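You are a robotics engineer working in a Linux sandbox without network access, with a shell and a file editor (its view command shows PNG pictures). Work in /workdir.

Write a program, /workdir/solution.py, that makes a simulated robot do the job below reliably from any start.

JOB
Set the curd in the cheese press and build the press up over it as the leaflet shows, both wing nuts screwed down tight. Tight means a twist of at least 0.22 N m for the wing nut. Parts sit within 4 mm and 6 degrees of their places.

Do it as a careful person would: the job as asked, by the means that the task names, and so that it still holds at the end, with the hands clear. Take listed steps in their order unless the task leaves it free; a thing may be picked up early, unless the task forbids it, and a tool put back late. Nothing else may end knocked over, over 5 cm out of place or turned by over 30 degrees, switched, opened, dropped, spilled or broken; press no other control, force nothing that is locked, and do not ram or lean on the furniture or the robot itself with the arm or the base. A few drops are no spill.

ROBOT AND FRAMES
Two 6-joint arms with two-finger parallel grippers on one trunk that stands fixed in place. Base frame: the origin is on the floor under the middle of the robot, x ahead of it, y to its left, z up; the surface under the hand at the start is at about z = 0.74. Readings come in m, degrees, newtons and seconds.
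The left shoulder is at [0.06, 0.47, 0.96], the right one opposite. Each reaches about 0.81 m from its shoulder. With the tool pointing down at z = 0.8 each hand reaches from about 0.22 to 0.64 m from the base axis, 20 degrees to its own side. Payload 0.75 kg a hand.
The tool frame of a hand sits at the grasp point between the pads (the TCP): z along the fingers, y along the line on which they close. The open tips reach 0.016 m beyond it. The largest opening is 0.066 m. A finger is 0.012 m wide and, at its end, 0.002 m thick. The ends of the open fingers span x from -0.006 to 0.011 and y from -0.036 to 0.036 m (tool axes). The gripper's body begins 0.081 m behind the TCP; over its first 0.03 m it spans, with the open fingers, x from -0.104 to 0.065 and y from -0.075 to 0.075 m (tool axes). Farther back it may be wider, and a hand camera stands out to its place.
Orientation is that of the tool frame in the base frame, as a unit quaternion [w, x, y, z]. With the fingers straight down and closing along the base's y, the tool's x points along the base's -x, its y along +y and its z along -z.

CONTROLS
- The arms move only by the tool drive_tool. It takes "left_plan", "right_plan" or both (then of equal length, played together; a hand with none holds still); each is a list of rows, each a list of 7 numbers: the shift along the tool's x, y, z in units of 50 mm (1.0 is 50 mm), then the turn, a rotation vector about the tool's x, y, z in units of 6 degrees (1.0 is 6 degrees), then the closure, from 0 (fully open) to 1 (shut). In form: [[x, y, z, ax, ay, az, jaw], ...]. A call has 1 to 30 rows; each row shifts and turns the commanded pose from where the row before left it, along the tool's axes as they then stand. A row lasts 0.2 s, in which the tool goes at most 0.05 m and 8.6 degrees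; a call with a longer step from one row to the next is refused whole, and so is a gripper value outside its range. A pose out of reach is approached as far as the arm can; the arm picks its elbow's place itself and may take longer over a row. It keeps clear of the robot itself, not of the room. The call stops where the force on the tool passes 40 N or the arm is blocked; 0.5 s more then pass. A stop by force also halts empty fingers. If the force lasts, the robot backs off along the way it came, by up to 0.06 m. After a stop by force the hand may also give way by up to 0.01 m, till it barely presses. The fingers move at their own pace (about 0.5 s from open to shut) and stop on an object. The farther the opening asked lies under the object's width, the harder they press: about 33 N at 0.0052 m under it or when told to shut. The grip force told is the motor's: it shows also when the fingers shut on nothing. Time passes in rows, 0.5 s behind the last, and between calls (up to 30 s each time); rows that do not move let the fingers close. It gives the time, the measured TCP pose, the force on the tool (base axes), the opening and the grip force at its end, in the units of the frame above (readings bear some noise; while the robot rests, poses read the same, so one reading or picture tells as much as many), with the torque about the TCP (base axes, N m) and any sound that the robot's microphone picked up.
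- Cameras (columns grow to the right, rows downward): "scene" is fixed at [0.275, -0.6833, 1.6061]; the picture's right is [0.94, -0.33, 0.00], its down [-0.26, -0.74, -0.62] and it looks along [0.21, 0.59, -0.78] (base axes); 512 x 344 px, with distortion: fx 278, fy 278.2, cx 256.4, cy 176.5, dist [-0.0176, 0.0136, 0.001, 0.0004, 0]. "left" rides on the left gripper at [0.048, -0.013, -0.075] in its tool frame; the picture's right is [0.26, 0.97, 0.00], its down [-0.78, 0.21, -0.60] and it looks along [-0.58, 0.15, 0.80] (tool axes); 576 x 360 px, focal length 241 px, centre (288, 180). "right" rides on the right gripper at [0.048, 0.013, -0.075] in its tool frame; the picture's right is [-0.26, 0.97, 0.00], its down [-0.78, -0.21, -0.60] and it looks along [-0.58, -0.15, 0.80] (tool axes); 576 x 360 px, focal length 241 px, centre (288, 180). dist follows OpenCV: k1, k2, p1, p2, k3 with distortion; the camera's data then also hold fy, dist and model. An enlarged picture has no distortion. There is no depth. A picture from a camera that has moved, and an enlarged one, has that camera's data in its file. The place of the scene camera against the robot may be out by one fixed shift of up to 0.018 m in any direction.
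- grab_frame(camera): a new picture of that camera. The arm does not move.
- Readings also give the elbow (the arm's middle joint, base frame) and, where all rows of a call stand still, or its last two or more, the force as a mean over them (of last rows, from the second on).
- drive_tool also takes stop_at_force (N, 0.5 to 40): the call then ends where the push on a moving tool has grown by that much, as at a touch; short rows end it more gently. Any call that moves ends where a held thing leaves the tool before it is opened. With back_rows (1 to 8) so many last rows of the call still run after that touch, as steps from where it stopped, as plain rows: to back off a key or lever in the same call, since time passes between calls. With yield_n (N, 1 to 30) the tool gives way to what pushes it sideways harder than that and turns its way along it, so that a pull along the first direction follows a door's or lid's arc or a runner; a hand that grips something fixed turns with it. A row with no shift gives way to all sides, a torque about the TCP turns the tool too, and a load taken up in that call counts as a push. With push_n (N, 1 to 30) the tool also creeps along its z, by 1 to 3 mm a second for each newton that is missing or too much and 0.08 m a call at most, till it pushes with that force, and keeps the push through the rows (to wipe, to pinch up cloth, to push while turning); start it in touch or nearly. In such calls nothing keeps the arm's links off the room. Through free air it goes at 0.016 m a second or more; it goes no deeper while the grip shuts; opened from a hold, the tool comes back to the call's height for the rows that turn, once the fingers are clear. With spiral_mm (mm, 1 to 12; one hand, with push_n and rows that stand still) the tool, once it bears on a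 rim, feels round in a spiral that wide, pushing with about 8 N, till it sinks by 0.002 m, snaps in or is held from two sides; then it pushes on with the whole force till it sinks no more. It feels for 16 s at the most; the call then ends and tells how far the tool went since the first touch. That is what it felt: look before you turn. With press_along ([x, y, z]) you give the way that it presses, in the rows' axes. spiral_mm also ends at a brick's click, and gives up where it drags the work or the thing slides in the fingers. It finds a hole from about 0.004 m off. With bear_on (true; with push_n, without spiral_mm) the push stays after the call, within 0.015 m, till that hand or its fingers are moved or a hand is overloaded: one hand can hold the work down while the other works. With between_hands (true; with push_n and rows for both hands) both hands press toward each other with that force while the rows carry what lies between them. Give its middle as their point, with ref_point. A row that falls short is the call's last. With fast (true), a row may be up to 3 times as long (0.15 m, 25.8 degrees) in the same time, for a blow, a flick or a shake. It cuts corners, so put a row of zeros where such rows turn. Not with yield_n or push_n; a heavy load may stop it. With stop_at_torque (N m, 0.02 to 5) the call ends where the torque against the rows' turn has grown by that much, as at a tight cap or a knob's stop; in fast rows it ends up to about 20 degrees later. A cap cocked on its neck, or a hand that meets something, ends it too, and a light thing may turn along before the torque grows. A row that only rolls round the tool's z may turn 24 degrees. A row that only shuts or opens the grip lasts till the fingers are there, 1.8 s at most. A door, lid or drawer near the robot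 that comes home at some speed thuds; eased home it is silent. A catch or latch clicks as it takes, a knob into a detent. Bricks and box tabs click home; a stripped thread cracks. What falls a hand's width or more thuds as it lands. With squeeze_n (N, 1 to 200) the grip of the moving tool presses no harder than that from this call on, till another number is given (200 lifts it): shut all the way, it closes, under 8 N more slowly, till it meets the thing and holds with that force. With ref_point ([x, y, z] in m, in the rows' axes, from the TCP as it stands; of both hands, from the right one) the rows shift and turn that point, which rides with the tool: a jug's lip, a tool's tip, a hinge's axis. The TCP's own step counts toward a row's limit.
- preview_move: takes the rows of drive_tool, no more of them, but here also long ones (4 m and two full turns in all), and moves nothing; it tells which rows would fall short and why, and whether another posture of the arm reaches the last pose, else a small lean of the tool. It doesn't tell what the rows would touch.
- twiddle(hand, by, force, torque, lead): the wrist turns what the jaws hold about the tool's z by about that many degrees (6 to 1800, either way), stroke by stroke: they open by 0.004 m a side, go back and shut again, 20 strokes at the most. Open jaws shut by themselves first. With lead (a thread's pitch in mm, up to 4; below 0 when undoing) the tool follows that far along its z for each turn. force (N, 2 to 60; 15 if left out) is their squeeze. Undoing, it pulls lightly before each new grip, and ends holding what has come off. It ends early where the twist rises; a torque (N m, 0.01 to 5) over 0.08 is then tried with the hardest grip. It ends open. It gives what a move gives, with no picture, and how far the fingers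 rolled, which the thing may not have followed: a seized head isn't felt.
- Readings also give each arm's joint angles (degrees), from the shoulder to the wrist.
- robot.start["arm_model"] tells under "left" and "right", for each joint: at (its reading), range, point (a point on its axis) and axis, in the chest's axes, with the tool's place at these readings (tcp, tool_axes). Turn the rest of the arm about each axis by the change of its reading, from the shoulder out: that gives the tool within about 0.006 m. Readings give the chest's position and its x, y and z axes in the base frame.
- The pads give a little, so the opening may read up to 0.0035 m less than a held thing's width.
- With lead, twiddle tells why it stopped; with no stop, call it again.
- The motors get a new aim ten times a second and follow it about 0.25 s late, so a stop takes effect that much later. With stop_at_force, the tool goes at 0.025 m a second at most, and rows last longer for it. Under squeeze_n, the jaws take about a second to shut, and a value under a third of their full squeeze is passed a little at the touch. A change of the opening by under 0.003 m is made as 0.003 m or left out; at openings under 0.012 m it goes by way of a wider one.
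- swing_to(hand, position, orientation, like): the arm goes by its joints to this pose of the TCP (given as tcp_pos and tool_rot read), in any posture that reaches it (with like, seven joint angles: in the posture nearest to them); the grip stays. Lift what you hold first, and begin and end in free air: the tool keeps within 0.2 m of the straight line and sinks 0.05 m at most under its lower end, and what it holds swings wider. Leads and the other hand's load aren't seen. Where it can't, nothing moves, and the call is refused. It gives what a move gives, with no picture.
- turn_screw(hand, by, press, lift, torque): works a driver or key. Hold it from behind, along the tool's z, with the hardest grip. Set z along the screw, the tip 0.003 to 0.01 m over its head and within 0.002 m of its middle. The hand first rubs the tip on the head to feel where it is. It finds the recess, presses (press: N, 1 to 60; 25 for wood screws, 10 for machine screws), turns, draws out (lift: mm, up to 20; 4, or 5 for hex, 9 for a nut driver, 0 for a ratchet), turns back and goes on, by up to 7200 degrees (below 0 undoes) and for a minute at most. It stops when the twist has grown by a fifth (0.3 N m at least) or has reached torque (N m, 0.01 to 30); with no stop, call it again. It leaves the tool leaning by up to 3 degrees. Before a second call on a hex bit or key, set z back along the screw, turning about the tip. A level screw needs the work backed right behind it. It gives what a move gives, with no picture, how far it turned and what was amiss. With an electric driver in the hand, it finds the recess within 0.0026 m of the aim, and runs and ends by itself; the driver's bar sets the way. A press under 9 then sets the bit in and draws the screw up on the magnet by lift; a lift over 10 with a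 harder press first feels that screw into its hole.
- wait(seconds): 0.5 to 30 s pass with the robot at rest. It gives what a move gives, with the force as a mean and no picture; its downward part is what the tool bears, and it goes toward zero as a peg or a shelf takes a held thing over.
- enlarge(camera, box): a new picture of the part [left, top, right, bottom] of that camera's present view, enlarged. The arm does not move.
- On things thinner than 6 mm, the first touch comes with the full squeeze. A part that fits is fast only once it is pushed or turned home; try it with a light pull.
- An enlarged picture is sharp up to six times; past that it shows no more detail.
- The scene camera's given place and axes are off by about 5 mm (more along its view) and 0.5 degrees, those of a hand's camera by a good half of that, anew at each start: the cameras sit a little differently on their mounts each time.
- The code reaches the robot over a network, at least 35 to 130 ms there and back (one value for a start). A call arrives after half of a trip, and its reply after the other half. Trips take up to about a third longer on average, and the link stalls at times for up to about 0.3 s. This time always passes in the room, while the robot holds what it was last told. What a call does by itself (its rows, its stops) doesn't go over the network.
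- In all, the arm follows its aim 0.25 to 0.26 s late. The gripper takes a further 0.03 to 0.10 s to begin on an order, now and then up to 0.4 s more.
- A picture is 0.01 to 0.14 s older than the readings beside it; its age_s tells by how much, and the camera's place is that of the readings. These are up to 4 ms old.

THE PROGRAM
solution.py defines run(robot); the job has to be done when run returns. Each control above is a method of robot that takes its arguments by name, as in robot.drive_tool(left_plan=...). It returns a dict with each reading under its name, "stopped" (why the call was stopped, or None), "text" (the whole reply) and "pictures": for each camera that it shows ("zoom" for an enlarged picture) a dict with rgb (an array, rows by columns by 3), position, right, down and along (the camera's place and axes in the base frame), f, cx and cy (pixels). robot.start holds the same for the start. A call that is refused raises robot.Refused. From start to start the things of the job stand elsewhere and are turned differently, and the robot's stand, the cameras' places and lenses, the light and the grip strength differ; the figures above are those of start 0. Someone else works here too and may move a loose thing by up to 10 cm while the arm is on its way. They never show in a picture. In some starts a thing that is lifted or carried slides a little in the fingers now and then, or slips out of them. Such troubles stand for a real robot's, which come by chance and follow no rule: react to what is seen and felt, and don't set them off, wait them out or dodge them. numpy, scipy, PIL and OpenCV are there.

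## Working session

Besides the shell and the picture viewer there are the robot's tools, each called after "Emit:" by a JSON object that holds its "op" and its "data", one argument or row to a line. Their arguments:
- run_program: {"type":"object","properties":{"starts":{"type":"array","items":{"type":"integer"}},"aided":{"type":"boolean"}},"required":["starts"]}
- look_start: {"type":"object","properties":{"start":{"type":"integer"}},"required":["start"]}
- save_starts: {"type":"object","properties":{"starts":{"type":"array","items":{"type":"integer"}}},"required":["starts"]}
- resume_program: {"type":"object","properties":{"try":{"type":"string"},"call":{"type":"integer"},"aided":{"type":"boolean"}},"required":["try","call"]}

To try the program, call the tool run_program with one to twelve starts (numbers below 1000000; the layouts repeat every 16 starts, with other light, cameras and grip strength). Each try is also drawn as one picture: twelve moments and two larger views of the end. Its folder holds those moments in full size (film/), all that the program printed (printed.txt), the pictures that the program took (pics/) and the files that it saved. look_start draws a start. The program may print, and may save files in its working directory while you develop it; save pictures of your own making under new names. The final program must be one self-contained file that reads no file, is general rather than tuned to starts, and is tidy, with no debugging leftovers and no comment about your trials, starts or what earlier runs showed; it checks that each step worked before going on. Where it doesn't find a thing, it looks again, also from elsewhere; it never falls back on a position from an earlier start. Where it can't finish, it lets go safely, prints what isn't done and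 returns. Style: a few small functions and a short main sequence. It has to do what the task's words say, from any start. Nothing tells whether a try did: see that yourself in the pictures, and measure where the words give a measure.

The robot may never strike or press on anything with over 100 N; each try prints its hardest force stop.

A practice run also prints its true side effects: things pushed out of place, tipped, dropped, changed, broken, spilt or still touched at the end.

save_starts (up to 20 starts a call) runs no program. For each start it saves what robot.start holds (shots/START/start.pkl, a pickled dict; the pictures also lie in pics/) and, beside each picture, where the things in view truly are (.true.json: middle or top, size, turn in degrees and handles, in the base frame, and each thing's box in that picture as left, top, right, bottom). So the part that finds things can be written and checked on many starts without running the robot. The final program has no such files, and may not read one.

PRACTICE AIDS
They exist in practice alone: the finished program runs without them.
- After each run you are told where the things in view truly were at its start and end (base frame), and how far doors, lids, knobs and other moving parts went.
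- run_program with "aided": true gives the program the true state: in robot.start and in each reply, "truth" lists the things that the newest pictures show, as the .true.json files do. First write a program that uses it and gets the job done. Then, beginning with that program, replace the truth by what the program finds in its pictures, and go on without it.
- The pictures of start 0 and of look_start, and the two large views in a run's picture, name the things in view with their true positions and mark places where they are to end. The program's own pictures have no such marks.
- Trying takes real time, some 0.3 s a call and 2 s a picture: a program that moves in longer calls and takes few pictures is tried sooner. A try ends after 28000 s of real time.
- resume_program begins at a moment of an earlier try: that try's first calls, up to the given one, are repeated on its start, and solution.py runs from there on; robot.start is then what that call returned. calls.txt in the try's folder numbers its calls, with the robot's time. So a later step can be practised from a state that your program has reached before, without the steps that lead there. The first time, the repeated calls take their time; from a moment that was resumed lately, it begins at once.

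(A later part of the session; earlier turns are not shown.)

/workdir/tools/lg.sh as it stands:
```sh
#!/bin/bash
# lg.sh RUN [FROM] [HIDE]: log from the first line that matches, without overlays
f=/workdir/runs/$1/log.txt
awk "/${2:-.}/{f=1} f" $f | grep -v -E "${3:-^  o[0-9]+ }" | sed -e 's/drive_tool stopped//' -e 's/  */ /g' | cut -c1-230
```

```bash
cd /workdir; for s in 4 7 15; do echo == $s; cat runs/031_start$s/printed.txt; tools/lg.sh 031_start$s . '^  (o[0-9]+ |sink|mouth|examined|sighted)' | cut -c1-170; done
```

```text
== 4
tall [('base', '[368. 61. 0.] tilt 0 yaw 88'), ('leaflet', '[ 761. -240. 0.] tilt 0 yaw -84')] call 6
calibrated left 13 [372. 48. 0.] tilt 0 yaw 89 [ 0. 0.5 -0.49 2.94 1.71 1.76] call 35
calibrated right 13 [369. 41. 0.] tilt 0 yaw 89 [ 2.14 0.45 -0.09 -7.36 0.49 -2.77] call 65
SURVEY errors leaflet ?, board ?, dish 1, hoop 3, follower 4, bar 2, bar 1, block 3, washer 3, washer 2, spring 1, spring 2, nut 2, nut 1 call 170 t 2236
PLAN dish [384. 283. -0.] tilt 1 yaw 0 left lean 0 [ 4. -68. 24.] final call 170
 STOPPED call 188 stopped in row 24 (left hand): the held thing left the tool; the commanded pose is now the
TROUBLE the dish slipped out of the fingers call 188 in ['travel', 'drive', 'send', 'lost']
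SURVEY errors leaflet ?, board ?, hoop 2, follower 2, bar 1, bar 2, block 1, washer 3, washer 3, spring 2, spring 3, nut 2, nut 2, dish 223 call 202 t 2810
PLAN dish [324. 68. 32.] tilt 4 yaw 0 right lean 0 [ 4. 68. 24.] final call 202
 TRUTH [0.37, 0.042] -92.0 dish[0, -2, 26]/0 t 2895
PLAN hoop [697. 186. -1.] tilt 0 yaw 0 left lean 30 [ -0. -47. 73.] final call 234
 TRUTH [0.37, 0.042] -92.0 dish[0, -2, 26]/0 hoop[1, -1, 30]/0 t 2978
PLAN follower [645. 399. -1.] tilt 0 yaw -0 left lean 10 [ 2. 0. 32.] final call 270
 TRUTH [0.37, 0.042] -92.0 dish[0, -2, 26]/0 hoop[0, -2, 30]/0 follower[-1, -2, 78]/0 t 3054
PLAN block [347. 422. -0.] tilt 1 yaw 0 left lean 0 [ 4. 0. 42.] final call 309
 TRUTH [0.37, 0.042] -92.0 hoop[0, -2, 30]/0 follower[0, -2, 78]/0 block[0, -2, 92]/0 t 3114
PLAN bar [ 370. -236. -3.] tilt 0 yaw 106 right lean 20 [ 7. 0. 19.] final call 342
TROUBLE the base is not where it was call 360 in ['run', 'persist', 'fit_part', 'find_mouth']
SURVEY errors leaflet ?, board 3, bar 2, bar 96, washer 4, washer 4, spring 3, spring 2, nut 3, nut 3 call 380 t 3236
PLAN bar [ 340. -141. -2.] tilt 1 yaw 180 right lean 20 [ 7. 0. 19.] final call 380
 TRUTH [0.37, 0.042] -92.0 follower[0, -2, 78]/0 block[0, -2, 92]/0 bar[0, -1, 137]/0 t 3385
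PLAN spring [627. 25. -1.] tilt 2 yaw -0 left lean 40 [-3. 0. 37.] final call 463
TROUBLE the left arm cannot go straight there call 610 in ['fit_part', 'seat', 'settle', 'glide']
SURVEY errors leaflet ?, board ?, bar 2, washer 4, washer 3, spring 2, spring 385, nut 3, nut 2 call 629 t 3635
PLAN spring [361. 303. -1.] tilt 4 yaw -150 left lean 10 [ 2. 0. 38.] final call 629
 TRUTH [0.37, 0.042] -92.0 block[0, -2, 92]/0 bar[0, -1, 137]/0 spring[-95, -1, 155]/0 t 3822
PLAN spring [ 448. -342. -5.] tilt 3 yaw -0 right lean 10 [ 2. 0. 38.] final call 723
TROUBLE the spring did not go in call 894 in ['run', 'persist', 'fit_part', 'seat']
SURVEY errors leaflet ?, board ?, bar 2, washer 3, washer 3, spring 191, nut 3, nut 2 call 913 t 4218
PLAN spring [242. -4. -1.] tilt 2 yaw 90 right lean 0 [ 4. 0. 37.] final call 913
 TRUTH [0.37, 0.042] -92.0 bar[0, -1, 137]/0 spring[95, 0, 155]/0 spring[-95, -1, 155]/0 t 4303
PLAN bar [ 275. -293. -3.] tilt 1 yaw 85 right lean 20 [ 7. 0. 19.] final call 960
 TRUTH [0.37, 0.042] -92.0 spring[95, 0, 155]/0 spring[-95, -1, 155]/0 bar[1, -1, 195]/0 t 4390
PLAN washer [ 582. -247. 11.] tilt 2 yaw -0 right lean 40 [-5. 0. 13.] final call 1007
 TRUTH [0.37, 0.042] -92.0 spring[-95, -1, 155]/0 bar[1, -1, 195]/0 washer[-95, -1, 213]/0 t 4458
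PLAN washer [ 584. -302. 13.] tilt 1 yaw 0 right lean 0 [ 4. 0. 14.] final call 1042
TROUBLE the washer is not where it was call 1046 in ['persist', 'fit_part', 'take', 'lost']
TROUBLE a washer is not to be found call 1145 in ['run', 'persist', 'recover', 'survey']
SURVEY errors leaflet ?, board ?, nut 2, nut 1 call 1145 t 4675
TROUBLE a washer is not to be found call 1237 in ['run', 'persist', 'recover', 'survey']
SURVEY errors leaflet ?, board ?, nut 3, nut 3 call 1237 t 4863
TROUBLE a washer is not to be found call 1324 in ['run', 'persist', 'recover', 'survey']
SURVEY errors leaflet ?, board ?, nut 2, nut 2 call 1324 t 5033
TROUBLE a washer is not to be found call 1420 in ['run', 'persist', 'recover', 'survey']
SURVEY errors leaflet ?, board ?, nut 3, nut 3 call 1420 t 5224
TROUBLE a washer is not to be found call 1508 in ['run', 'persist', 'recover', 'survey']
SURVEY errors leaflet ?, board ?, nut 3, nut 3 call 1508 t 5391
TROUBLE a washer is not to be found call 1599 in ['run', 'persist', 'recover', 'survey']
SURVEY errors leaflet ?, board ?, nut 3, nut 3 call 1599 t 5560
TROUBLE a washer is not to be found call 1690 in ['run', 'persist', 'recover', 'survey']
SURVEY errors leaflet ?, board ?, nut 4, nut 3 call 1690 t 5722
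Not done from fitting a washer on: a washer is not to be found.
 TRUTH [0.37, 0.042] -92.0 spring[-95, -1, 155]/0 bar[1, -1, 195]/0 washer[-95, -1, 213]/0 t 5729
END [1693] t 5729
== 7
tall [('base', '[462. 53. 0.] tilt 0 yaw 90'), ('leaflet', '[ 753. -280. 0.] tilt 0 yaw -90')] call 6
calibrated left 13 [475. 60. 0.] tilt 0 yaw 91 [ 0. 0.35 -0.57 3.3 -0.15 2.45] call 36
calibrated right 13 [462. 48. 0.] tilt 0 yaw 89 [-0.43 0.11 0.27 -0.53 2.58 0.04] call 71
TROUBLE a nut is not to be found call 225 in ['run', 'take_stock', 'persist', 'survey']
SURVEY errors leaflet ?, board ?, dish 3, hoop 4, follower 5, bar 3, bar 5, block 4, washer 5, washer 6, spring 3, spring 6, nut 7 call 225 t 2814
SURVEY errors leaflet ?, board ?, dish 3, hoop 4, follower 5, bar 3, bar 5, block 4, washer 5, washer 6, spring 3, spring 6, nut 7, nut 13 call 274 t 3013
SURVEY errors leaflet ?, board ?, dish 3, hoop 4, follower 5, bar 3, bar 5, block 4, washer 5, washer 6, spring 3, spring 6, nut 7, nut 13 call 274 t 3013
PLAN dish [345. 276. 0.] tilt 1 yaw 0 left lean 0 [ 4. -68. 24.] final call 274
 TRUTH [0.465, 0.05] -90.0 dish[1, 0, 26]/0 t 3119
PLAN hoop [649. 73. 1.] tilt 0 yaw -0 left lean 40 [ -2. -47. 73.] final call 310
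 TRUTH [0.465, 0.05] -90.0 dish[-1, -1, 26]/0 hoop[-1, -1, 30]/0 t 3239
PLAN follower [448. 461. 1.] tilt 0 yaw -0 left lean 10 [ 2. 0. 32.] final call 376
 TRUTH [0.465, 0.05] -90.0 dish[0, -1, 26]/0 hoop[-1, -1, 30]/0 follower[0, 0, 78]/0 t 3340
PLAN block [302. 423. -1.] tilt 0 yaw 0 left lean 10 [ 2. 0. 43.] final call 425
 TRUTH [0.465, 0.05] -90.0 hoop[-1, -1, 30]/0 follower[-1, -1, 78]/0 block[-1, -1, 92]/0 t 3406
PLAN bar [ 301. -167. -0.] tilt 0 yaw 88 left lean 20 [-50. 0. 21.] final call 461
 TRUTH [0.465, 0.05] -90.0 follower[-1, -1, 78]/0 block[-1, -1, 92]/0 bar[0, 0, 137]/0 t 3496
PLAN spring [602. -72. -1.] tilt 1 yaw -0 right lean 60 [-6. 0. 36.] final call 513
 TRUTH [0.465, 0.05] -90.0 block[-1, -1, 92]/0 bar[0, 0, 137]/0 spring[-94, 0, 155]/0 t 3607
PLAN spring [ 488. -377. -2.] tilt 2 yaw -0 right lean 20 [ 7. 0. 35.] final call 576
 TRUTH [0.465, 0.05] -90.0 bar[-1, 0, 137]/0 spring[95, 0, 155]/0 spring[-95, 0, 155]/0 t 3694
PLAN bar [ 376. -281. -1.] tilt 1 yaw 78 right lean 40 [ 9. 0. 16.] final call 625
 TRUTH [0.465, 0.05] -90.0 spring[95, 0, 155]/0 spring[-95, 1, 155]/0 bar[1, 1, 195]/0 t 3807
PLAN washer [ 546. -249. 17.] tilt 4 yaw -0 right lean 60 [-9. 0. 11.] final call 680
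TROUBLE the washer is not where it was call 684 in ['persist', 'fit_part', 'take', 'lost']
SURVEY errors leaflet ?, board ?, washer 6, nut 7, nut 13, washer 5 call 699 t 3861
PLAN washer [ 547. -249. 15.] tilt 3 yaw -0 right lean 50 [12. 0. 6.] final call 699
TROUBLE the washer did not go in call 903 in ['run', 'persist', 'fit_part', 'seat']
SURVEY errors leaflet ?, board ?, washer 10, nut 11, nut 16, washer 349 call 923 t 4414
PLAN washer [302. 1. -1.] tilt 1 yaw -0 left lean 10 [ 1. 0. 16.] final call 923
 TRUTH [0.467, 0.054] -93.0 spring[-95, 1, 155]/0 bar[1, 0, 195]/0 washer[-94, 1, 213]/0 t 4493
PLAN washer [ 550. -304. 15.] tilt 2 yaw -0 right lean 20 [-1. 0. 14.] final call 959
 TRUTH [0.467, 0.054] -93.0 bar[1, 0, 195]/0 washer[-94, 1, 213]/0 washer[95, 0, 213]/0 t 4566
PLAN nut [ 585. -369. 7.] tilt 90 yaw -2 right lean 90 [16. 8. 6.] via [ 0.25 -0.07 0.75] call 995
PLAN nut [253. -66. 8.] tilt 89 yaw 142 left lean 80 [-11. 0. 21.] final call 1018
TROUBLE the base is not where it was call 1035 in ['run', 'persist', 'fit_part', 'find_mouth']
SURVEY errors leaflet 9, board 5, nut 247, nut 13 call 1053 t 4750
PLAN nut [290. 3. 8.] tilt 90 yaw -89 left lean 80 [15. 0. 14.] final call 1053
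 STOPPED call 1079 stopped in row 2 (left hand): the held thing left the tool; the commanded pose is now the 
TROUBLE the nut slipped out of the fingers call 1079 in ['glide', 'drive', 'send', 'lost']
TROUBLE the nut is not to be seen on the press call 1088 in ['fit_part', 'check_seat', 'sight_on_press', 'lost']
 TRUTH [0.467, 0.054] -93.0 nut[-65, -1, 207]/123 washer[-95, 1, 213]/0 washer[95, 0, 213]/0 t 4823
TROUBLE a nut is not to be found call 1208 in ['run', 'persist', 'recover', 'survey']
SURVEY errors leaflet ?, board ?, nut 274 call 1208 t 5216
TROUBLE a nut is not to be found call 1305 in ['run', 'persist', 'recover', 'survey']
SURVEY errors leaflet ?, board ?, nut 275 call 1305 t 5481
TROUBLE a nut is not to be found call 1422 in ['run', 'persist', 'recover', 'survey']
SURVEY errors leaflet ?, board ?, nut 274 call 1422 t 5789
TROUBLE a nut is not to be found call 1519 in ['run', 'persist', 'recover', 'survey']
SURVEY errors leaflet ?, board ?, nut 275 call 1519 t 5991
TROUBLE a nut is not to be found call 1623 in ['run', 'persist', 'recover', 'survey']
SURVEY errors leaflet ?, board ?, nut 276 call 1623 t 6248
TROUBLE a nut is not to be found call 1710 in ['run', 'persist', 'recover', 'survey']
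SURVEY errors leaflet ?, board ?, nut 274 call 1710 t 6440
Not done from fitting a nut on: a nut is not to be found.
 TRUTH [0.467, 0.054] -93.0 nut[-65, -1, 207]/123 washer[-95, 1, 213]/0 washer[95, 0, 213]/0 t 6446
END [1713] t 6446
== 15
tall [('base', '[466. -2. 0.] tilt 0 yaw 82'), ('leaflet', '[ 705. -256. 0.] tilt 0 yaw -90')] call 14
calibrated left 13 [479. 3. 0.] tilt 0 yaw 87 [-0. 0.05 -0.02 1.34 -0.84 -4.88] call 42
calibrated right 13 [472. -3. 0.] tilt 0 yaw 86 [ 0.2 -0.01 0.2 -1.75 0.48 -0.55] call 75
SURVEY errors leaflet ?, board ?, dish 2, hoop 1, follower 3, bar 2, bar 1, block 3, washer 2, washer 2, spring 1, spring 2, nut 2, nut 2 call 181 t 2285
PLAN dish [374. 238. 0.] tilt 0 yaw 0 left lean 0 [ 4. -68. 24.] final call 181
TROUBLE the base is not where it was call 199 in ['run', 'persist', 'fit_part', 'find_mouth']
SURVEY errors leaflet ?, board ?, dish 156, hoop 2, follower 3, bar 1, bar 2, block 4, washer 2, washer 2, spring 2, spring 3, nut 2, nut 2 call 219 t 2426
PLAN dish [302. 98. 0.] tilt 0 yaw -30 right lean 0 [ 4. 68. 24.] final call 219
 TRUTH [0.473, -0.001] -94.0 dish[0, 0, 26]/0 t 2927
PLAN hoop [688. 122. 1.] tilt 0 yaw -0 left lean 40 [ -2. -47. 73.] final call 255
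 STOPPED call 269 stopped in row 5 (left hand): the force on the tool passed its limit at 40 N (the readings
TROUBLE the left arm was stopped on its way call 269 in ['find_mouth', 'carry', 'go', 'travel']
SURVEY errors leaflet 53, board 1, hoop 416, follower 2, bar 2, bar 1, block 3, washer 2, washer 2, spring 296, spring 1, nut 2, nut 1 call 294 t 3090
PLAN hoop [290. 1. 2.] tilt 0 yaw -150 right lean 20 [ 1. 47. 73.] final call 294
 STOPPED call 311 stopped in row 22 (right hand): the force on the tool passed its limit at 40 N (the readin
TROUBLE the right arm was stopped on its way call 311 in ['fit_part', 'find_mouth', 'go', 'travel']
SURVEY errors leaflet 53, board 1, hoop 410, follower 2, bar 1, bar 1, block 3, washer 2, washer 2, spring 296, spring 1, nut 2, nut 1 call 329 t 3206
PLAN hoop [299. -6. 1.] tilt 0 yaw 75 right lean 20 [ 1. 47. 73.] final call 329
 STOPPED call 345 stopped in row 18 (right hand): the force on the tool passed its limit at 42 N (the readin
TROUBLE the right arm was stopped on its way call 345 in ['fit_part', 'find_mouth', 'go', 'travel']
TROUBLE the right arm cannot go straight there call 348 in ['put_aside', 'set_down', 'settle', 'glide']
SURVEY errors leaflet 53, board 1, hoop 404, follower 2, bar 2, bar 1, block 3, washer 2, washer 2, spring 296, spring 1, nut 2, nut 1 call 367 t 3324
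PLAN hoop [303. 1. 0.] tilt 0 yaw 150 right lean 20 [ 1. 47. 73.] final call 367
 TRUTH [0.473, -0.001] -94.0 dish[-2, 0, 26]/0 hoop[-2, 0, 30]/0 t 3386
PLAN follower [640. 298. 1.] tilt 0 yaw 0 left lean 20 [ 0. 0. 33.] final call 398
 STOPPED call 411 stopped in row 5 (left hand): the held thing left the tool; the commanded pose is now the 
TROUBLE the follower slipped out of the fingers call 411 in ['glide', 'drive', 'send', 'lost']
SURVEY errors leaflet 53, board 2, bar 2, bar 20, block 3, washer 2, washer 2, spring 91, spring 2, nut 2, nut 1, follower 1 call 426 t 3452
PLAN follower [637. 299. 1.] tilt 1 yaw 0 left lean 20 [ 0. 0. 33.] final call 426
 TRUTH [0.473, -0.001] -94.0 dish[-1, 0, 26]/0 hoop[-1, 1, 30]/0 follower[-1, 1, 78]/0 t 3534
PLAN block [538. 498. 2.] tilt 0 yaw 0 left lean 20 [ 1. 0. 43.] final call 466
 TRUTH [0.473, -0.001] -94.0 hoop[-1, 1, 30]/0 follower[0, 3, 78]/0 block[0, 3, 92]/0 t 3604
PLAN bar [ 298. -193. 0.] tilt 0 yaw 80 right lean 30 [ 8. 0. 17.] final call 505
TROUBLE the bar did not go in call 645 in ['run', 'persist', 'fit_part', 'seat']
SURVEY errors leaflet 54, board 2, bar 2, bar 174, washer 2, washer 2, spring 297, spring 1, nut 2, nut 1 call 662 t 3887
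PLAN bar [ 397. -315. 2.] tilt 1 yaw 97 right lean 30 [33. 0. 17.] final call 662
 TRUTH [0.473, -0.001] -94.0 follower[0, 3, 78]/0 block[0, 3, 92]/0 bar[-1, 0, 137]/0 t 4019
PLAN spring [305. -11. -1.] tilt 0 yaw 0 left lean 20 [ 0. 0. 38.] final call 730
TROUBLE the spring is not where it was call 734 in ['persist', 'fit_part', 'take', 'lost']
SURVEY errors leaflet ?, board 2, bar 3, washer 2, washer 3, spring 2, nut 2, nut 2, spring 330 call 748 t 4083
PLAN spring [600. -45. -0.] tilt 1 yaw 0 right lean 30 [-1. 0. 38.] via [0.3 0. 0.74] call 748
PLAN spring [302. -0. -1.] tilt 1 yaw 0 left lean 20 [ 0. 0. 38.] final call 780
 TRUTH [0.473, -0.001] -94.0 block[0, 3, 92]/0 bar[-1, 0, 134]/2 spring[-96, -1, 153]/1 t 4263
PLAN spring [274. -96. -1.] tilt 1 yaw 0 right lean 10 [ 2. 0. 38.] final call 835
TROUBLE the spring is not to be seen on the press call 1025 in ['fit_part', 'check_seat', 'sight_on_press', 'lost']
 TRUTH [0.473, -0.001] -94.0 bar[-1, 0, 137]/0 spring[100, -12, 155]/0 spring[-95, -1, 155]/0 t 4628
TROUBLE a spring is not to be found call 1160 in ['run', 'persist', 'recover', 'survey']
SURVEY errors leaflet 54, board 2, bar 3, washer 3, washer 2, nut 3, nut 2 call 1160 t 5029
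TROUBLE a spring is not to be found call 1261 in ['run', 'persist', 'recover', 'survey']
SURVEY errors leaflet 55, board 3, bar 4, washer 4, washer 3, nut 4, nut 3 call 1261 t 5284
TROUBLE a spring is not to be found call 1375 in ['run', 'persist', 'recover', 'survey']
SURVEY errors leaflet 54, board 3, bar 3, washer 3, washer 4, nut 3, nut 3 call 1375 t 5556
TROUBLE a spring is not to be found call 1483 in ['run', 'persist', 'recover', 'survey']
SURVEY errors leaflet 54, board 2, bar 3, washer 3, washer 3, nut 3, nut 2 call 1483 t 5799
SURVEY errors leaflet 53, board 2, bar 2, washer 2, washer 2, nut 2, nut 1, spring 233 call 1534 t 5896
PLAN spring [ 540. -319. 8.] tilt 1 yaw 0 right lean 10 [ 2. 0. 38.] final call 1534
TROUBLE the spring is not where it was call 1537 in ['persist', 'fit_part', 'take', 'lost']
TROUBLE a spring is not to be found call 1649 in ['run', 'persist', 'recover', 'survey']
SURVEY errors leaflet 54, board 2, bar 3, washer 2, washer 2, nut 2, nut 2 call 1649 t 6158
TROUBLE a spring is not to be found call 1753 in ['run', 'persist', 'recover', 'survey']
SURVEY errors leaflet 54, board 2, bar 3, washer 3, washer 2, nut 3, nut 1 call 1753 t 6370
Not done from fitting a spring on: a spring is not to be found.
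 TRUTH [0.473, -0.001] -94.0 bar[-1, 0, 137]/0 spring[100, -12, 155]/0 spring[-95, -1, 155]/0 t 6376
END [1756] t 6376
```

```bash
cd /workdir
for s in 8 10 4; do echo == $s; awk '/PLAN dish/{f=1} f{print; n++} n>22{exit}' runs/031_start$s/log.txt | cut -c1-160; done; ls runs/031_start10/pics | wc -l; ls runs/031_start10/pics | head -5; ls runs/031_start10/film; cat tools/dev.py tools/mont.py
```

```text
== 8
PLAN dish [396. 295.   1.] tilt 0 yaw -0 left lean 0 [  4. -68.  24.] final call 518
  o75 dish match 0.83 step [-0.78  0.92  0.82  0.24 -0.14 -0.05] call 522
  o76 dish match 0.77 step [ 0.22 -0.55 -0.01 -0.12 -0.01  0.  ] call 526
  o77 dish match 0.81 step [ 1.   -4.12 -0.91 -0.23  0.33 -1.37] call 532
  o79 base match 0.12 step [-3.12 -0.16 -0.19 -0.   -0.    0.02] call 537
TROUBLE the base is not where it was call 537 in ['run', 'persist', 'fit_part', 'find_mouth']
  o80 dish match 0.04 step [-1.19  0.33 -0.19  2.    8.05 -0.19] call 540
  o0 picked dish ['0.76(297,280,0)', '0.44(314,276,1)', '0.39(307,261,-1)', '0.17(338,270,-0)', '0.09(249,174,27)']
  o82 dish match 0.79 step [-3.03 -0.39  0.4  -0.35  0.61  0.  ] call 549
  examined dish True [297. 280.   0.] tilt 1 yaw -15 moved [-3. -0.  0.] call 549
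  o0 picked base ['0.55(426,53,-0)', '0.26(451,51,0)', '0.22(435,159,-0)', '0.19(319,62,0)', '0.14(442,147,-0)']
  o84 base match 0.68 step [-6.92  5.22 -0.15  0.08  0.04 -3.25] call 553
  examined base True [426.  52.   0.] tilt 0 yaw 85 moved [-7.  5.  0.] call 553
SURVEY errors leaflet ?, board ?, dish 93, hoop 10, follower 11, bar 10, bar 9, block 10, washer 10, washer 9, spring 9, spring 9, nut 9, nut 10 call 553 t 3847
PLAN dish [297. 280.   0.] tilt 1 yaw -15 left lean 10 [  5. -68.  23.] final call 553
  o85 dish match 0.88 step [ 0.28  0.18  1.14  0.49 -0.66 -0.08] call 556
  o86 dish match 0.84 step [ 0.04 -0.38  0.09 -0.04 -0.05 -0.01] call 559
  o87 dish match 0.81 step [-0.53  3.   -0.11 -0.06 -0.03  0.99] call 565
  STOPPED call 567 stopped in row 13 (left hand): the held thing left the tool; the commanded pose is now the
TROUBLE the dish slipped out of the fingers call 567 in ['travel', 'drive', 'send', 'lost']
  o0 picked base ['0.48(427,53,0)', '0.20(435,159,-0)', '0.19(454,51,-0)', '0.17(344,176,0)', '0.08(379,30,0)']
  o89 base match 0.63 step [ 0.69  0.4   0.14  0.08  0.18 -0.  ] call 574
  examined base True [427.  53.   0.] tilt 0 yaw 85 moved [1. 0. 0.] call 574
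== 10
PLAN dish [299. 251.   1.] tilt 1 yaw 0 left lean 0 [  4. -68.  24.] final call 221
  o35 dish match 0.84 step [-0.52  0.62  0.06  0.19  0.56  0.15] call 225
  o36 dish match 0.81 step [-0.07  0.21  0.24  0.05  0.12  0.04] call 229
  o37 dish match 0.78 step [-0.26  2.78 -3.04  0.61  0.37  0.86] call 235
  STOPPED call 237 stopped in row 22 (left hand): the held thing left the tool; the commanded pose is now the
TROUBLE the dish slipped out of the fingers call 237 in ['travel', 'drive', 'send', 'lost']
  o0 picked base ['0.40(370,6,0)', '0.27(358,-26,-0)', '0.25(383,40,0)', '0.18(389,4,0)', '0.18(347,35,-0)']
  o39 base match 0.59 step [ 0.11  2.19  1.8   0.12  0.42 -0.46] call 243
  examined base True [371.   8.   0.] tilt 0 yaw 69 moved [0. 2. 0.] call 243
  o0 picked dish ['0.16(661,83,-0)', '0.14(591,238,0)', '0.11(352,52,25)', '0.10(366,96,25)', '0.09(358,63,25)']
  o0 picked dish ['0.20(660,83,-0)', '0.19(447,-238,25)', '0.17(498,-96,0)', '0.17(566,-193,-0)', '0.16(592,191,-0)']
  o0 picked dish ['0.22(458,-216,8)', '0.21(467,-339,8)', '0.21(656,86,8)', '0.20(663,84,0)', '0.19(456,-343,16)']
  o0 picked dish ['0.24(466,-339,8)', '0.23(458,-216,8)', '0.22(466,-324,8)', '0.21(662,84,-0)', '0.19(656,85,8)']
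TROUBLE a dish is not to be found call 333 in ['run', 'persist', 'recover', 'survey']
SURVEY errors leaflet ?, board ?, hoop 1, follower 5, bar 5, bar 6, block 2, washer 5, washer 5, spring 3, spring 4, nut 2, nut 0 call 333 t 3134
  o0 picked base ['0.42(370,6,1)', '0.33(361,-17,-0)', '0.30(360,-23,-0)', '0.28(384,41,0)', '0.23(392,1,-0)']
  o41 base match 0.56 step [-1.17 -1.32  1.33  0.37  0.06  0.29] call 338
  examined base True [370.   7.   0.] tilt 0 yaw 69 moved [-1. -1.  0.] call 338
  o0 picked dish ['0.26(662,85,-0)', '0.25(377,-83,25)', '0.20(657,86,8)', '0.18(467,-328,8)', '0.18(390,-44,25)']
  o0 picked dish ['0.25(662,84,-0)', '0.23(658,86,8)', '0.23(467,-338,8)', '0.21(458,-216,8)', '0.20(466,-325,8)']
TROUBLE a dish is not to be found call 414 in ['run', 'persist', 'recover', 'survey']
SURVEY errors leaflet ?, board ?, hoop 1, follower 3, bar 6, bar 6, block 1, washer 6, washer 6, spring 5, spring 5, nut 4, nut 2 call 414 t 3329
  o0 picked base ['0.45(371,7,1)', '0.28(358,-27,0)', '0.22(390,0,0)', '0.22(387,42,-0)', '0.00(353,-41,0)']
== 4
PLAN dish [384. 283.  -0.] tilt 1 yaw 0 left lean 0 [  4. -68.  24.] final call 170
  o29 dish match 0.82 step [-0.89 -0.09  0.68  0.31 -0.12 -0.04] call 174
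  o30 dish match 0.76 step [ 0.2  -0.32  0.63  0.09  0.01 -0.02] call 176
  o31 dish match 0.81 step [-0.05  0.52 -7.43 -0.8   0.24  0.19] call 183
  STOPPED call 188 stopped in row 24 (left hand): the held thing left the tool; the commanded pose is now the
TROUBLE the dish slipped out of the fingers call 188 in ['travel', 'drive', 'send', 'lost']
  o0 picked base ['0.40(367,42,1)', '0.15(338,66,0)', '0.12(550,71,-0)', '0.10(471,37,-0)', '0.04(360,255,-0)']
  o33 base match 0.55 step [-1.82  0.73  1.23 -0.21  0.24 -0.23] call 194
  examined base True [367.  42.   0.] tilt 0 yaw 88 moved [-2.  1.  0.] call 194
  o0 picked dish ['0.56(327,68,25)', '0.10(322,-66,25)', '0.09(331,-60,25)', '0.09(302,-58,25)', '0.09(331,-44,25)']
  o0 picked dish ['0.38(324,66,26)', '0.16(344,66,25)', '0.15(342,-67,25)', '0.08(372,62,25)', '0.00(339,79,25)']
  o35 dish match 0.76 step [-2.59  0.57  6.38  3.63  2.21  0.07] call 202
  examined dish True [324.  68.  32.] tilt 4 yaw 0 moved [-3.  1.  6.] call 202
SURVEY errors leaflet ?, board ?, hoop 2, follower 2, bar 1, bar 2, block 1, washer 3, washer 3, spring 2, spring 3, nut 2, nut 2, dish 223 call 202 t 2810
PLAN dish [324.  68.  32.] tilt 4 yaw 0 right lean 0 [ 4. 68. 24.] final call 202
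  o36 dish match 0.79 step [ 0.66  0.57  0.96  0.39 -0.23 -1.71] call 206
  o37 dish match 0.75 step [ 0.15 -0.09  0.2   0.26  0.02 -0.26] call 209
  o38 dish match 0.55 step [-0.22  0.19 -6.24 -5.87  0.4   0.41] call 215
  o40 base match 0.45 step [ 2.96  0.52  0.63 -0.    0.    0.14] call 219
  o41 dish match 0.56 step [-0.13  0.19 -0.64  0.29  0.8   0.05] call 221
  mouth [2.96 0.52 0.63] q [ 63.  56.  56.   2.  63. -41.]
  o42 dish match 0.57 step [-0.01  0.09 -0.29  0.13  0.36  0.03] call 224
  sink 28.5 [-0.19 -0.69  0.03  0.47  0.03] F [-3.5 -6.5  1.2] m 0.57 o42 call 224
760
000_left.json
000_left.png
000_right.json
000_right.png
000_scene.json
00_0s.png
01_52s.png
02_114s.png
03_184s.png
04_304s.png
05_524s.png
06_848s.png
07_1127s.png
08_1401s.png
09_1641s.png
10_2022s.png
11_2305s.png
import sys,pickle,json,glob,time
sys.path.insert(0,'/workdir/tools')
from mont import mont
import os
def load(*names):
    g=sys._getframe(1).f_globals
    for f in sorted(glob.glob('/workdir/src/*.py')):
        if not names or os.path.basename(f)[0] in names: exec(compile(open(f).read(),f,'exec'),g)
    g['np'].set_printoptions(precision=4,suppress=True,linewidth=200)
import numpy as np, cv2
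def campose(pic):
    T=np.eye(4); M=np.array([pic['right'],pic['down'],pic['along']]).T; U,_,V=np.linalg.svd(M); T[:3,:3]=U@V; T[:3,3]=pic['position']; return T
def draw(view,items,scale=1,crop=None):
    im=np.clip(view.colours,0,255).astype(np.uint8).copy()
    if scale!=1: im=cv2.resize(im,None,fx=scale,fy=scale,interpolation=cv2.INTER_CUBIC)
    for k,(solids,pose) in enumerate(items):
        _,px,_=view.outline(solids,pose,4/scale)
        for u in (px+0.5)*scale-0.5:
            x,y=int(round(u[0])),int(round(u[1]))
            if 0<=y<im.shape[0] and 0<=x<im.shape[1]: im[y:y+2,x:x+2]=[(0,255,0),(0,255,255),(255,0,255),(255,255,0)][k%4]
    return im
import functools
@functools.cache
def picmap(run):
    calls=[int(l.split()[0]) for l in open(f'/workdir/runs/{run}/calls.txt') if 'enlarge' in l]
    files=sorted(glob.glob(f'/workdir/runs/{run}/pics/*_zoom.png'),key=lambda f:int(os.path.basename(f).split('_')[0])); return dict(zip(calls[::-1],files[::-1]))
def picture(run,call):
    f=picmap(run)[call]; p=json.load(open(f[:-3]+'json')); p['rgb']=cv2.imread(f)[:,:,::-1]; return p
def bench_of(G,path):
    c=pickle.load(open(path,'rb'))
    class R: start=pickle.load(open('/workdir/shots/0/start.pkl','rb'))
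    b=G['Bench'](R)
    for d in c['things']: t=G['Thing'](d['kind'],d['pose']); t.__dict__.update(d); b.things.append(t)
    b.base=b.all('base')[0]
    for a,d in zip(b.arms,c['arms']): a.__dict__.update(d); a.load=d['load'] and (b.things[d['load'][0]],d['load'][1])
    return b,c
U=np.array([1e3,1e3,1e3,1,1,1])
def view_at(G,bench,run,call,side=None,opening=None):
    """Rebuilds the calibrated view of a call; moves the arm there."""
    st=pickle.load(open('/workdir/shots/%d/start.pkl'%(int(run.split('start')[1])%16),'rb')); p=picture(run,call); opts=[]
    for arm in bench.arms:
        if side and arm.side!=side: continue
        T=np.eye(4); T[:3,3]=st[arm.side+'_tcp_pos']; T[:3,:3]=G['Rotation'].from_quat(np.roll(st[arm.side+'_tool_rot'],-1)).as_matrix()
        tool=campose(p)@np.linalg.inv(np.linalg.inv(T)@campose(st['pictures'][arm.side])); q=G['angles_for'](G['SHOULDERS'][arm.side],tool)
        opts.append((min(G['strain'](q),50)+abs(q[0])/100,arm,q))
    _,arm,q=min(opts,key=lambda o:o[0]); arm.readings=q
    if opening is not None: arm.opening=opening
    if arm.load: arm.load[0].pose=arm.pose@arm.load[1]
    v=G['View'](p,arm.camera(q,arm.flaws)); v.screens=[G['Thing']('hand',arm.pose,G['fingers'](arm.opening)+G['knuckles'](arm.opening)),G['STAND'],*bench.things]
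    return v,arm
def save(ims,cols=2,name='m'):
    ims=list(ims); ims+=[0*ims[0]]*(-len(ims)%cols); cv2.imwrite('/workdir/pics/%s.png'%name,np.vstack([np.hstack(ims[i:i+cols]) for i in range(0,len(ims),cols)])[:,:,::-1])
import sys,glob
from PIL import Image, ImageDraw
def mont(fs,out,cols=3,scale=1.0,label=True):
    ims=[Image.open(f).convert('RGB') if isinstance(f,str) else Image.fromarray(f) for f in fs]
    w=int(max(i.width for i in ims)*scale); h=int(max(i.height for i in ims)*scale)
    rows=(len(ims)+cols-1)//cols
    W=Image.new('RGB',(w*min(cols,len(ims)),h*rows))
    for i,(im,f) in enumerate(zip(ims,fs)):
        if scale!=1: im=im.resize((int(im.width*scale),int(im.height*scale)),Image.LANCZOS)
        if label: ImageDraw.Draw(im).text((3,3),f.split('/')[-1] if isinstance(f,str) else str(i),fill=(0,255,255))
        W.paste(im,((i%cols)*w,(i//cols)*h))
    W.save(out)
if __name__=='__main__':
    cols=int(sys.argv[1]); scale=float(sys.argv[2])
    mont(sys.argv[3:],'/workdir/pics/m.png',cols,scale)
```

View /workdir/runs/031_start10/film.png

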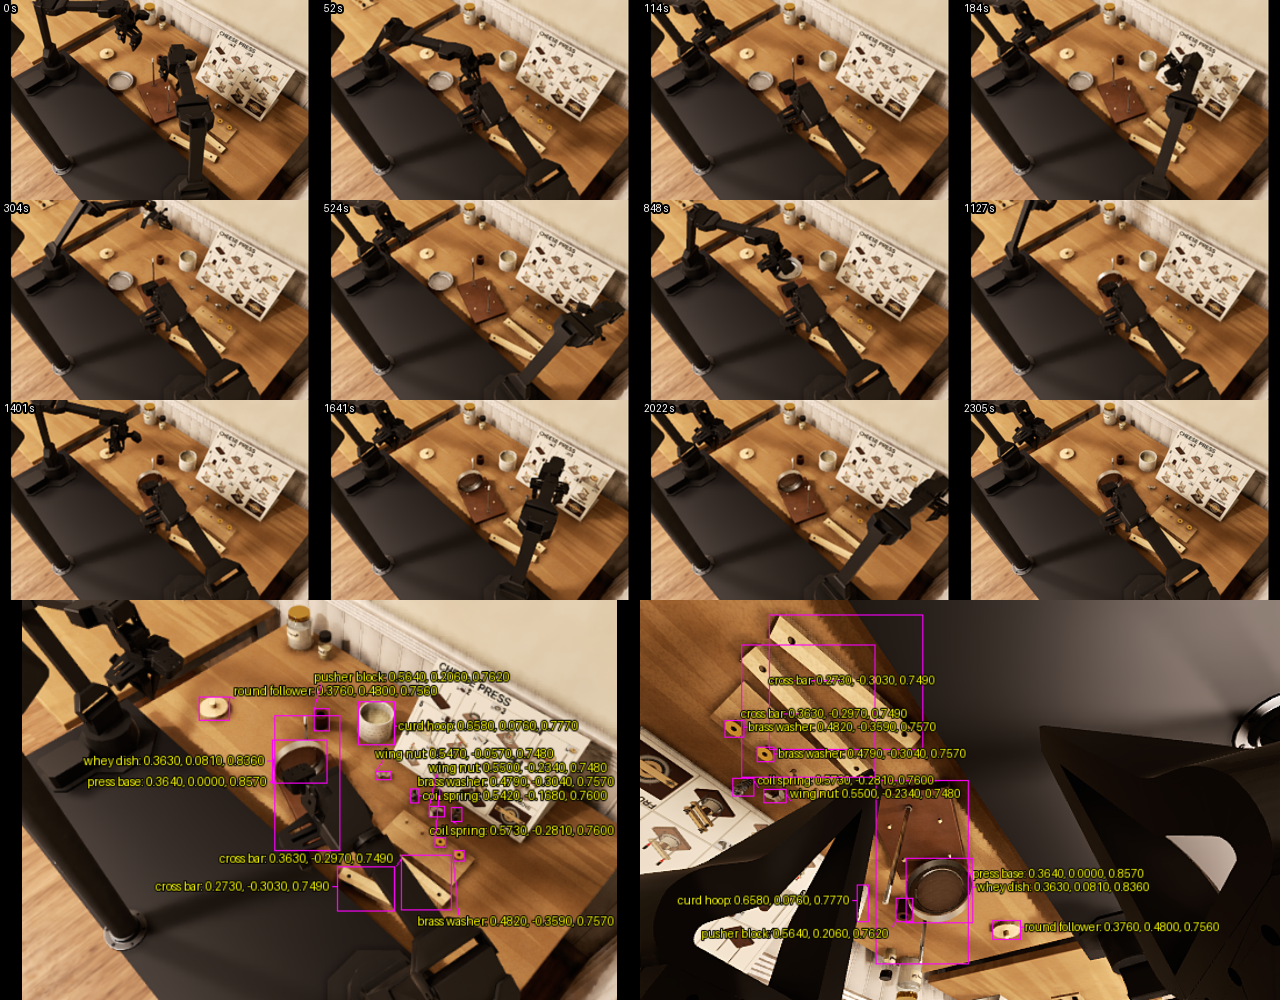

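```bash
cd /workdir; awk '/PLAN dish/{f=1} f{print; n++} n>8{exit}' runs/031_start15/log.txt | cut -c1-160;  awk '/PLAN hoop/{f=1} f{print; n++} n>6{exit}' runs/031_start15/log.txt | cut -c1-160; ls runs/031_start8/o007[6-9]* runs/031_start8/o0080*; ls runs/031_start10/pics | sed -n '270,290p' | tr '\n' ' '; python3 tools/mont.py 3 0.7 runs/031_start8/o007[7-9]* runs/031_start8/o0080* runs/031_start15/o003[2-5]*
```

```text
PLAN dish [374. 238.   0.] tilt 0 yaw 0 left lean 0 [  4. -68.  24.] final call 181
  o29 dish match 0.83 step [-0.55  0.16  0.71  0.32  0.11  0.02] call 185
  o30 dish match 0.79 step [-0.25 -0.36 -0.12 -0.    0.02 -0.  ] call 188
  o31 dish match 0.74 step [-1.05 -1.65 -0.88  0.41  0.54 -0.64] call 195
  o33 base match 0.24 step [ 0.35 -0.07  0.06 -0.    0.    0.01] call 199
TROUBLE the base is not where it was call 199 in ['run', 'persist', 'fit_part', 'find_mouth']
  o34 dish match 0.79 step [ 0.08  0.04 -0.1   0.14  0.2  -0.03] call 202
  o0 picked dish ['0.62(302,98,0)', '0.36(321,92,0)', '0.13(344,116,25)', '0.00(327,110,24)', '0.00(322,92,26)']
  o36 dish match 0.82 step [ 2.   -2.4   0.37  0.18  0.17 -0.  ] call 213
PLAN hoop [688. 122.   1.] tilt 0 yaw -0 left lean 40 [ -2. -47.  73.] final call 255
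  o50 hoop match 0.80 step [ 0.22  0.04 -0.28 -0.04 -0.07 -0.  ] call 259
  o51 hoop match 0.73 step [ 0.12 -0.38 -0.37  0.02  0.06  0.  ] call 263
  STOPPED call 269 stopped in row 5 (left hand): the force on the tool passed its limit at 40 N (the readings
TROUBLE the left arm was stopped on its way call 269 in ['find_mouth', 'carry', 'go', 'travel']
  o52 hoop match 0.54 step [ 3.8   2.84  0.69  2.78 -3.96  0.11] call 274
  o0 picked hoop ['0.80(290,1,2)', '0.48(296,11,1)', '0.18(318,5,-0)', '0.11(244,71,-0)', '0.09(249,70,0)']
runs/031_start8/o0076_dish.jpg
runs/031_start8/o0077_dish.jpg
runs/031_start8/o0078_base.jpg
runs/031_start8/o0079_base.jpg
runs/031_start8/o0080_dish.jpg
348_zoom.png 350_zoom.json 350_zoom.png 353_zoom.json 353_zoom.png 355_zoom.json 355_zoom.png 357_zoom.json 357_zoom.png 359_zoom.json 359_zoom.png 361_zoom.json 361_zoom.png 363_zoom.json 363_zoom.png 366_zoom.json 366_zoom.png 368_zoom.json 368_zoom.png 370_zoom.json 370_zoom.png 
```

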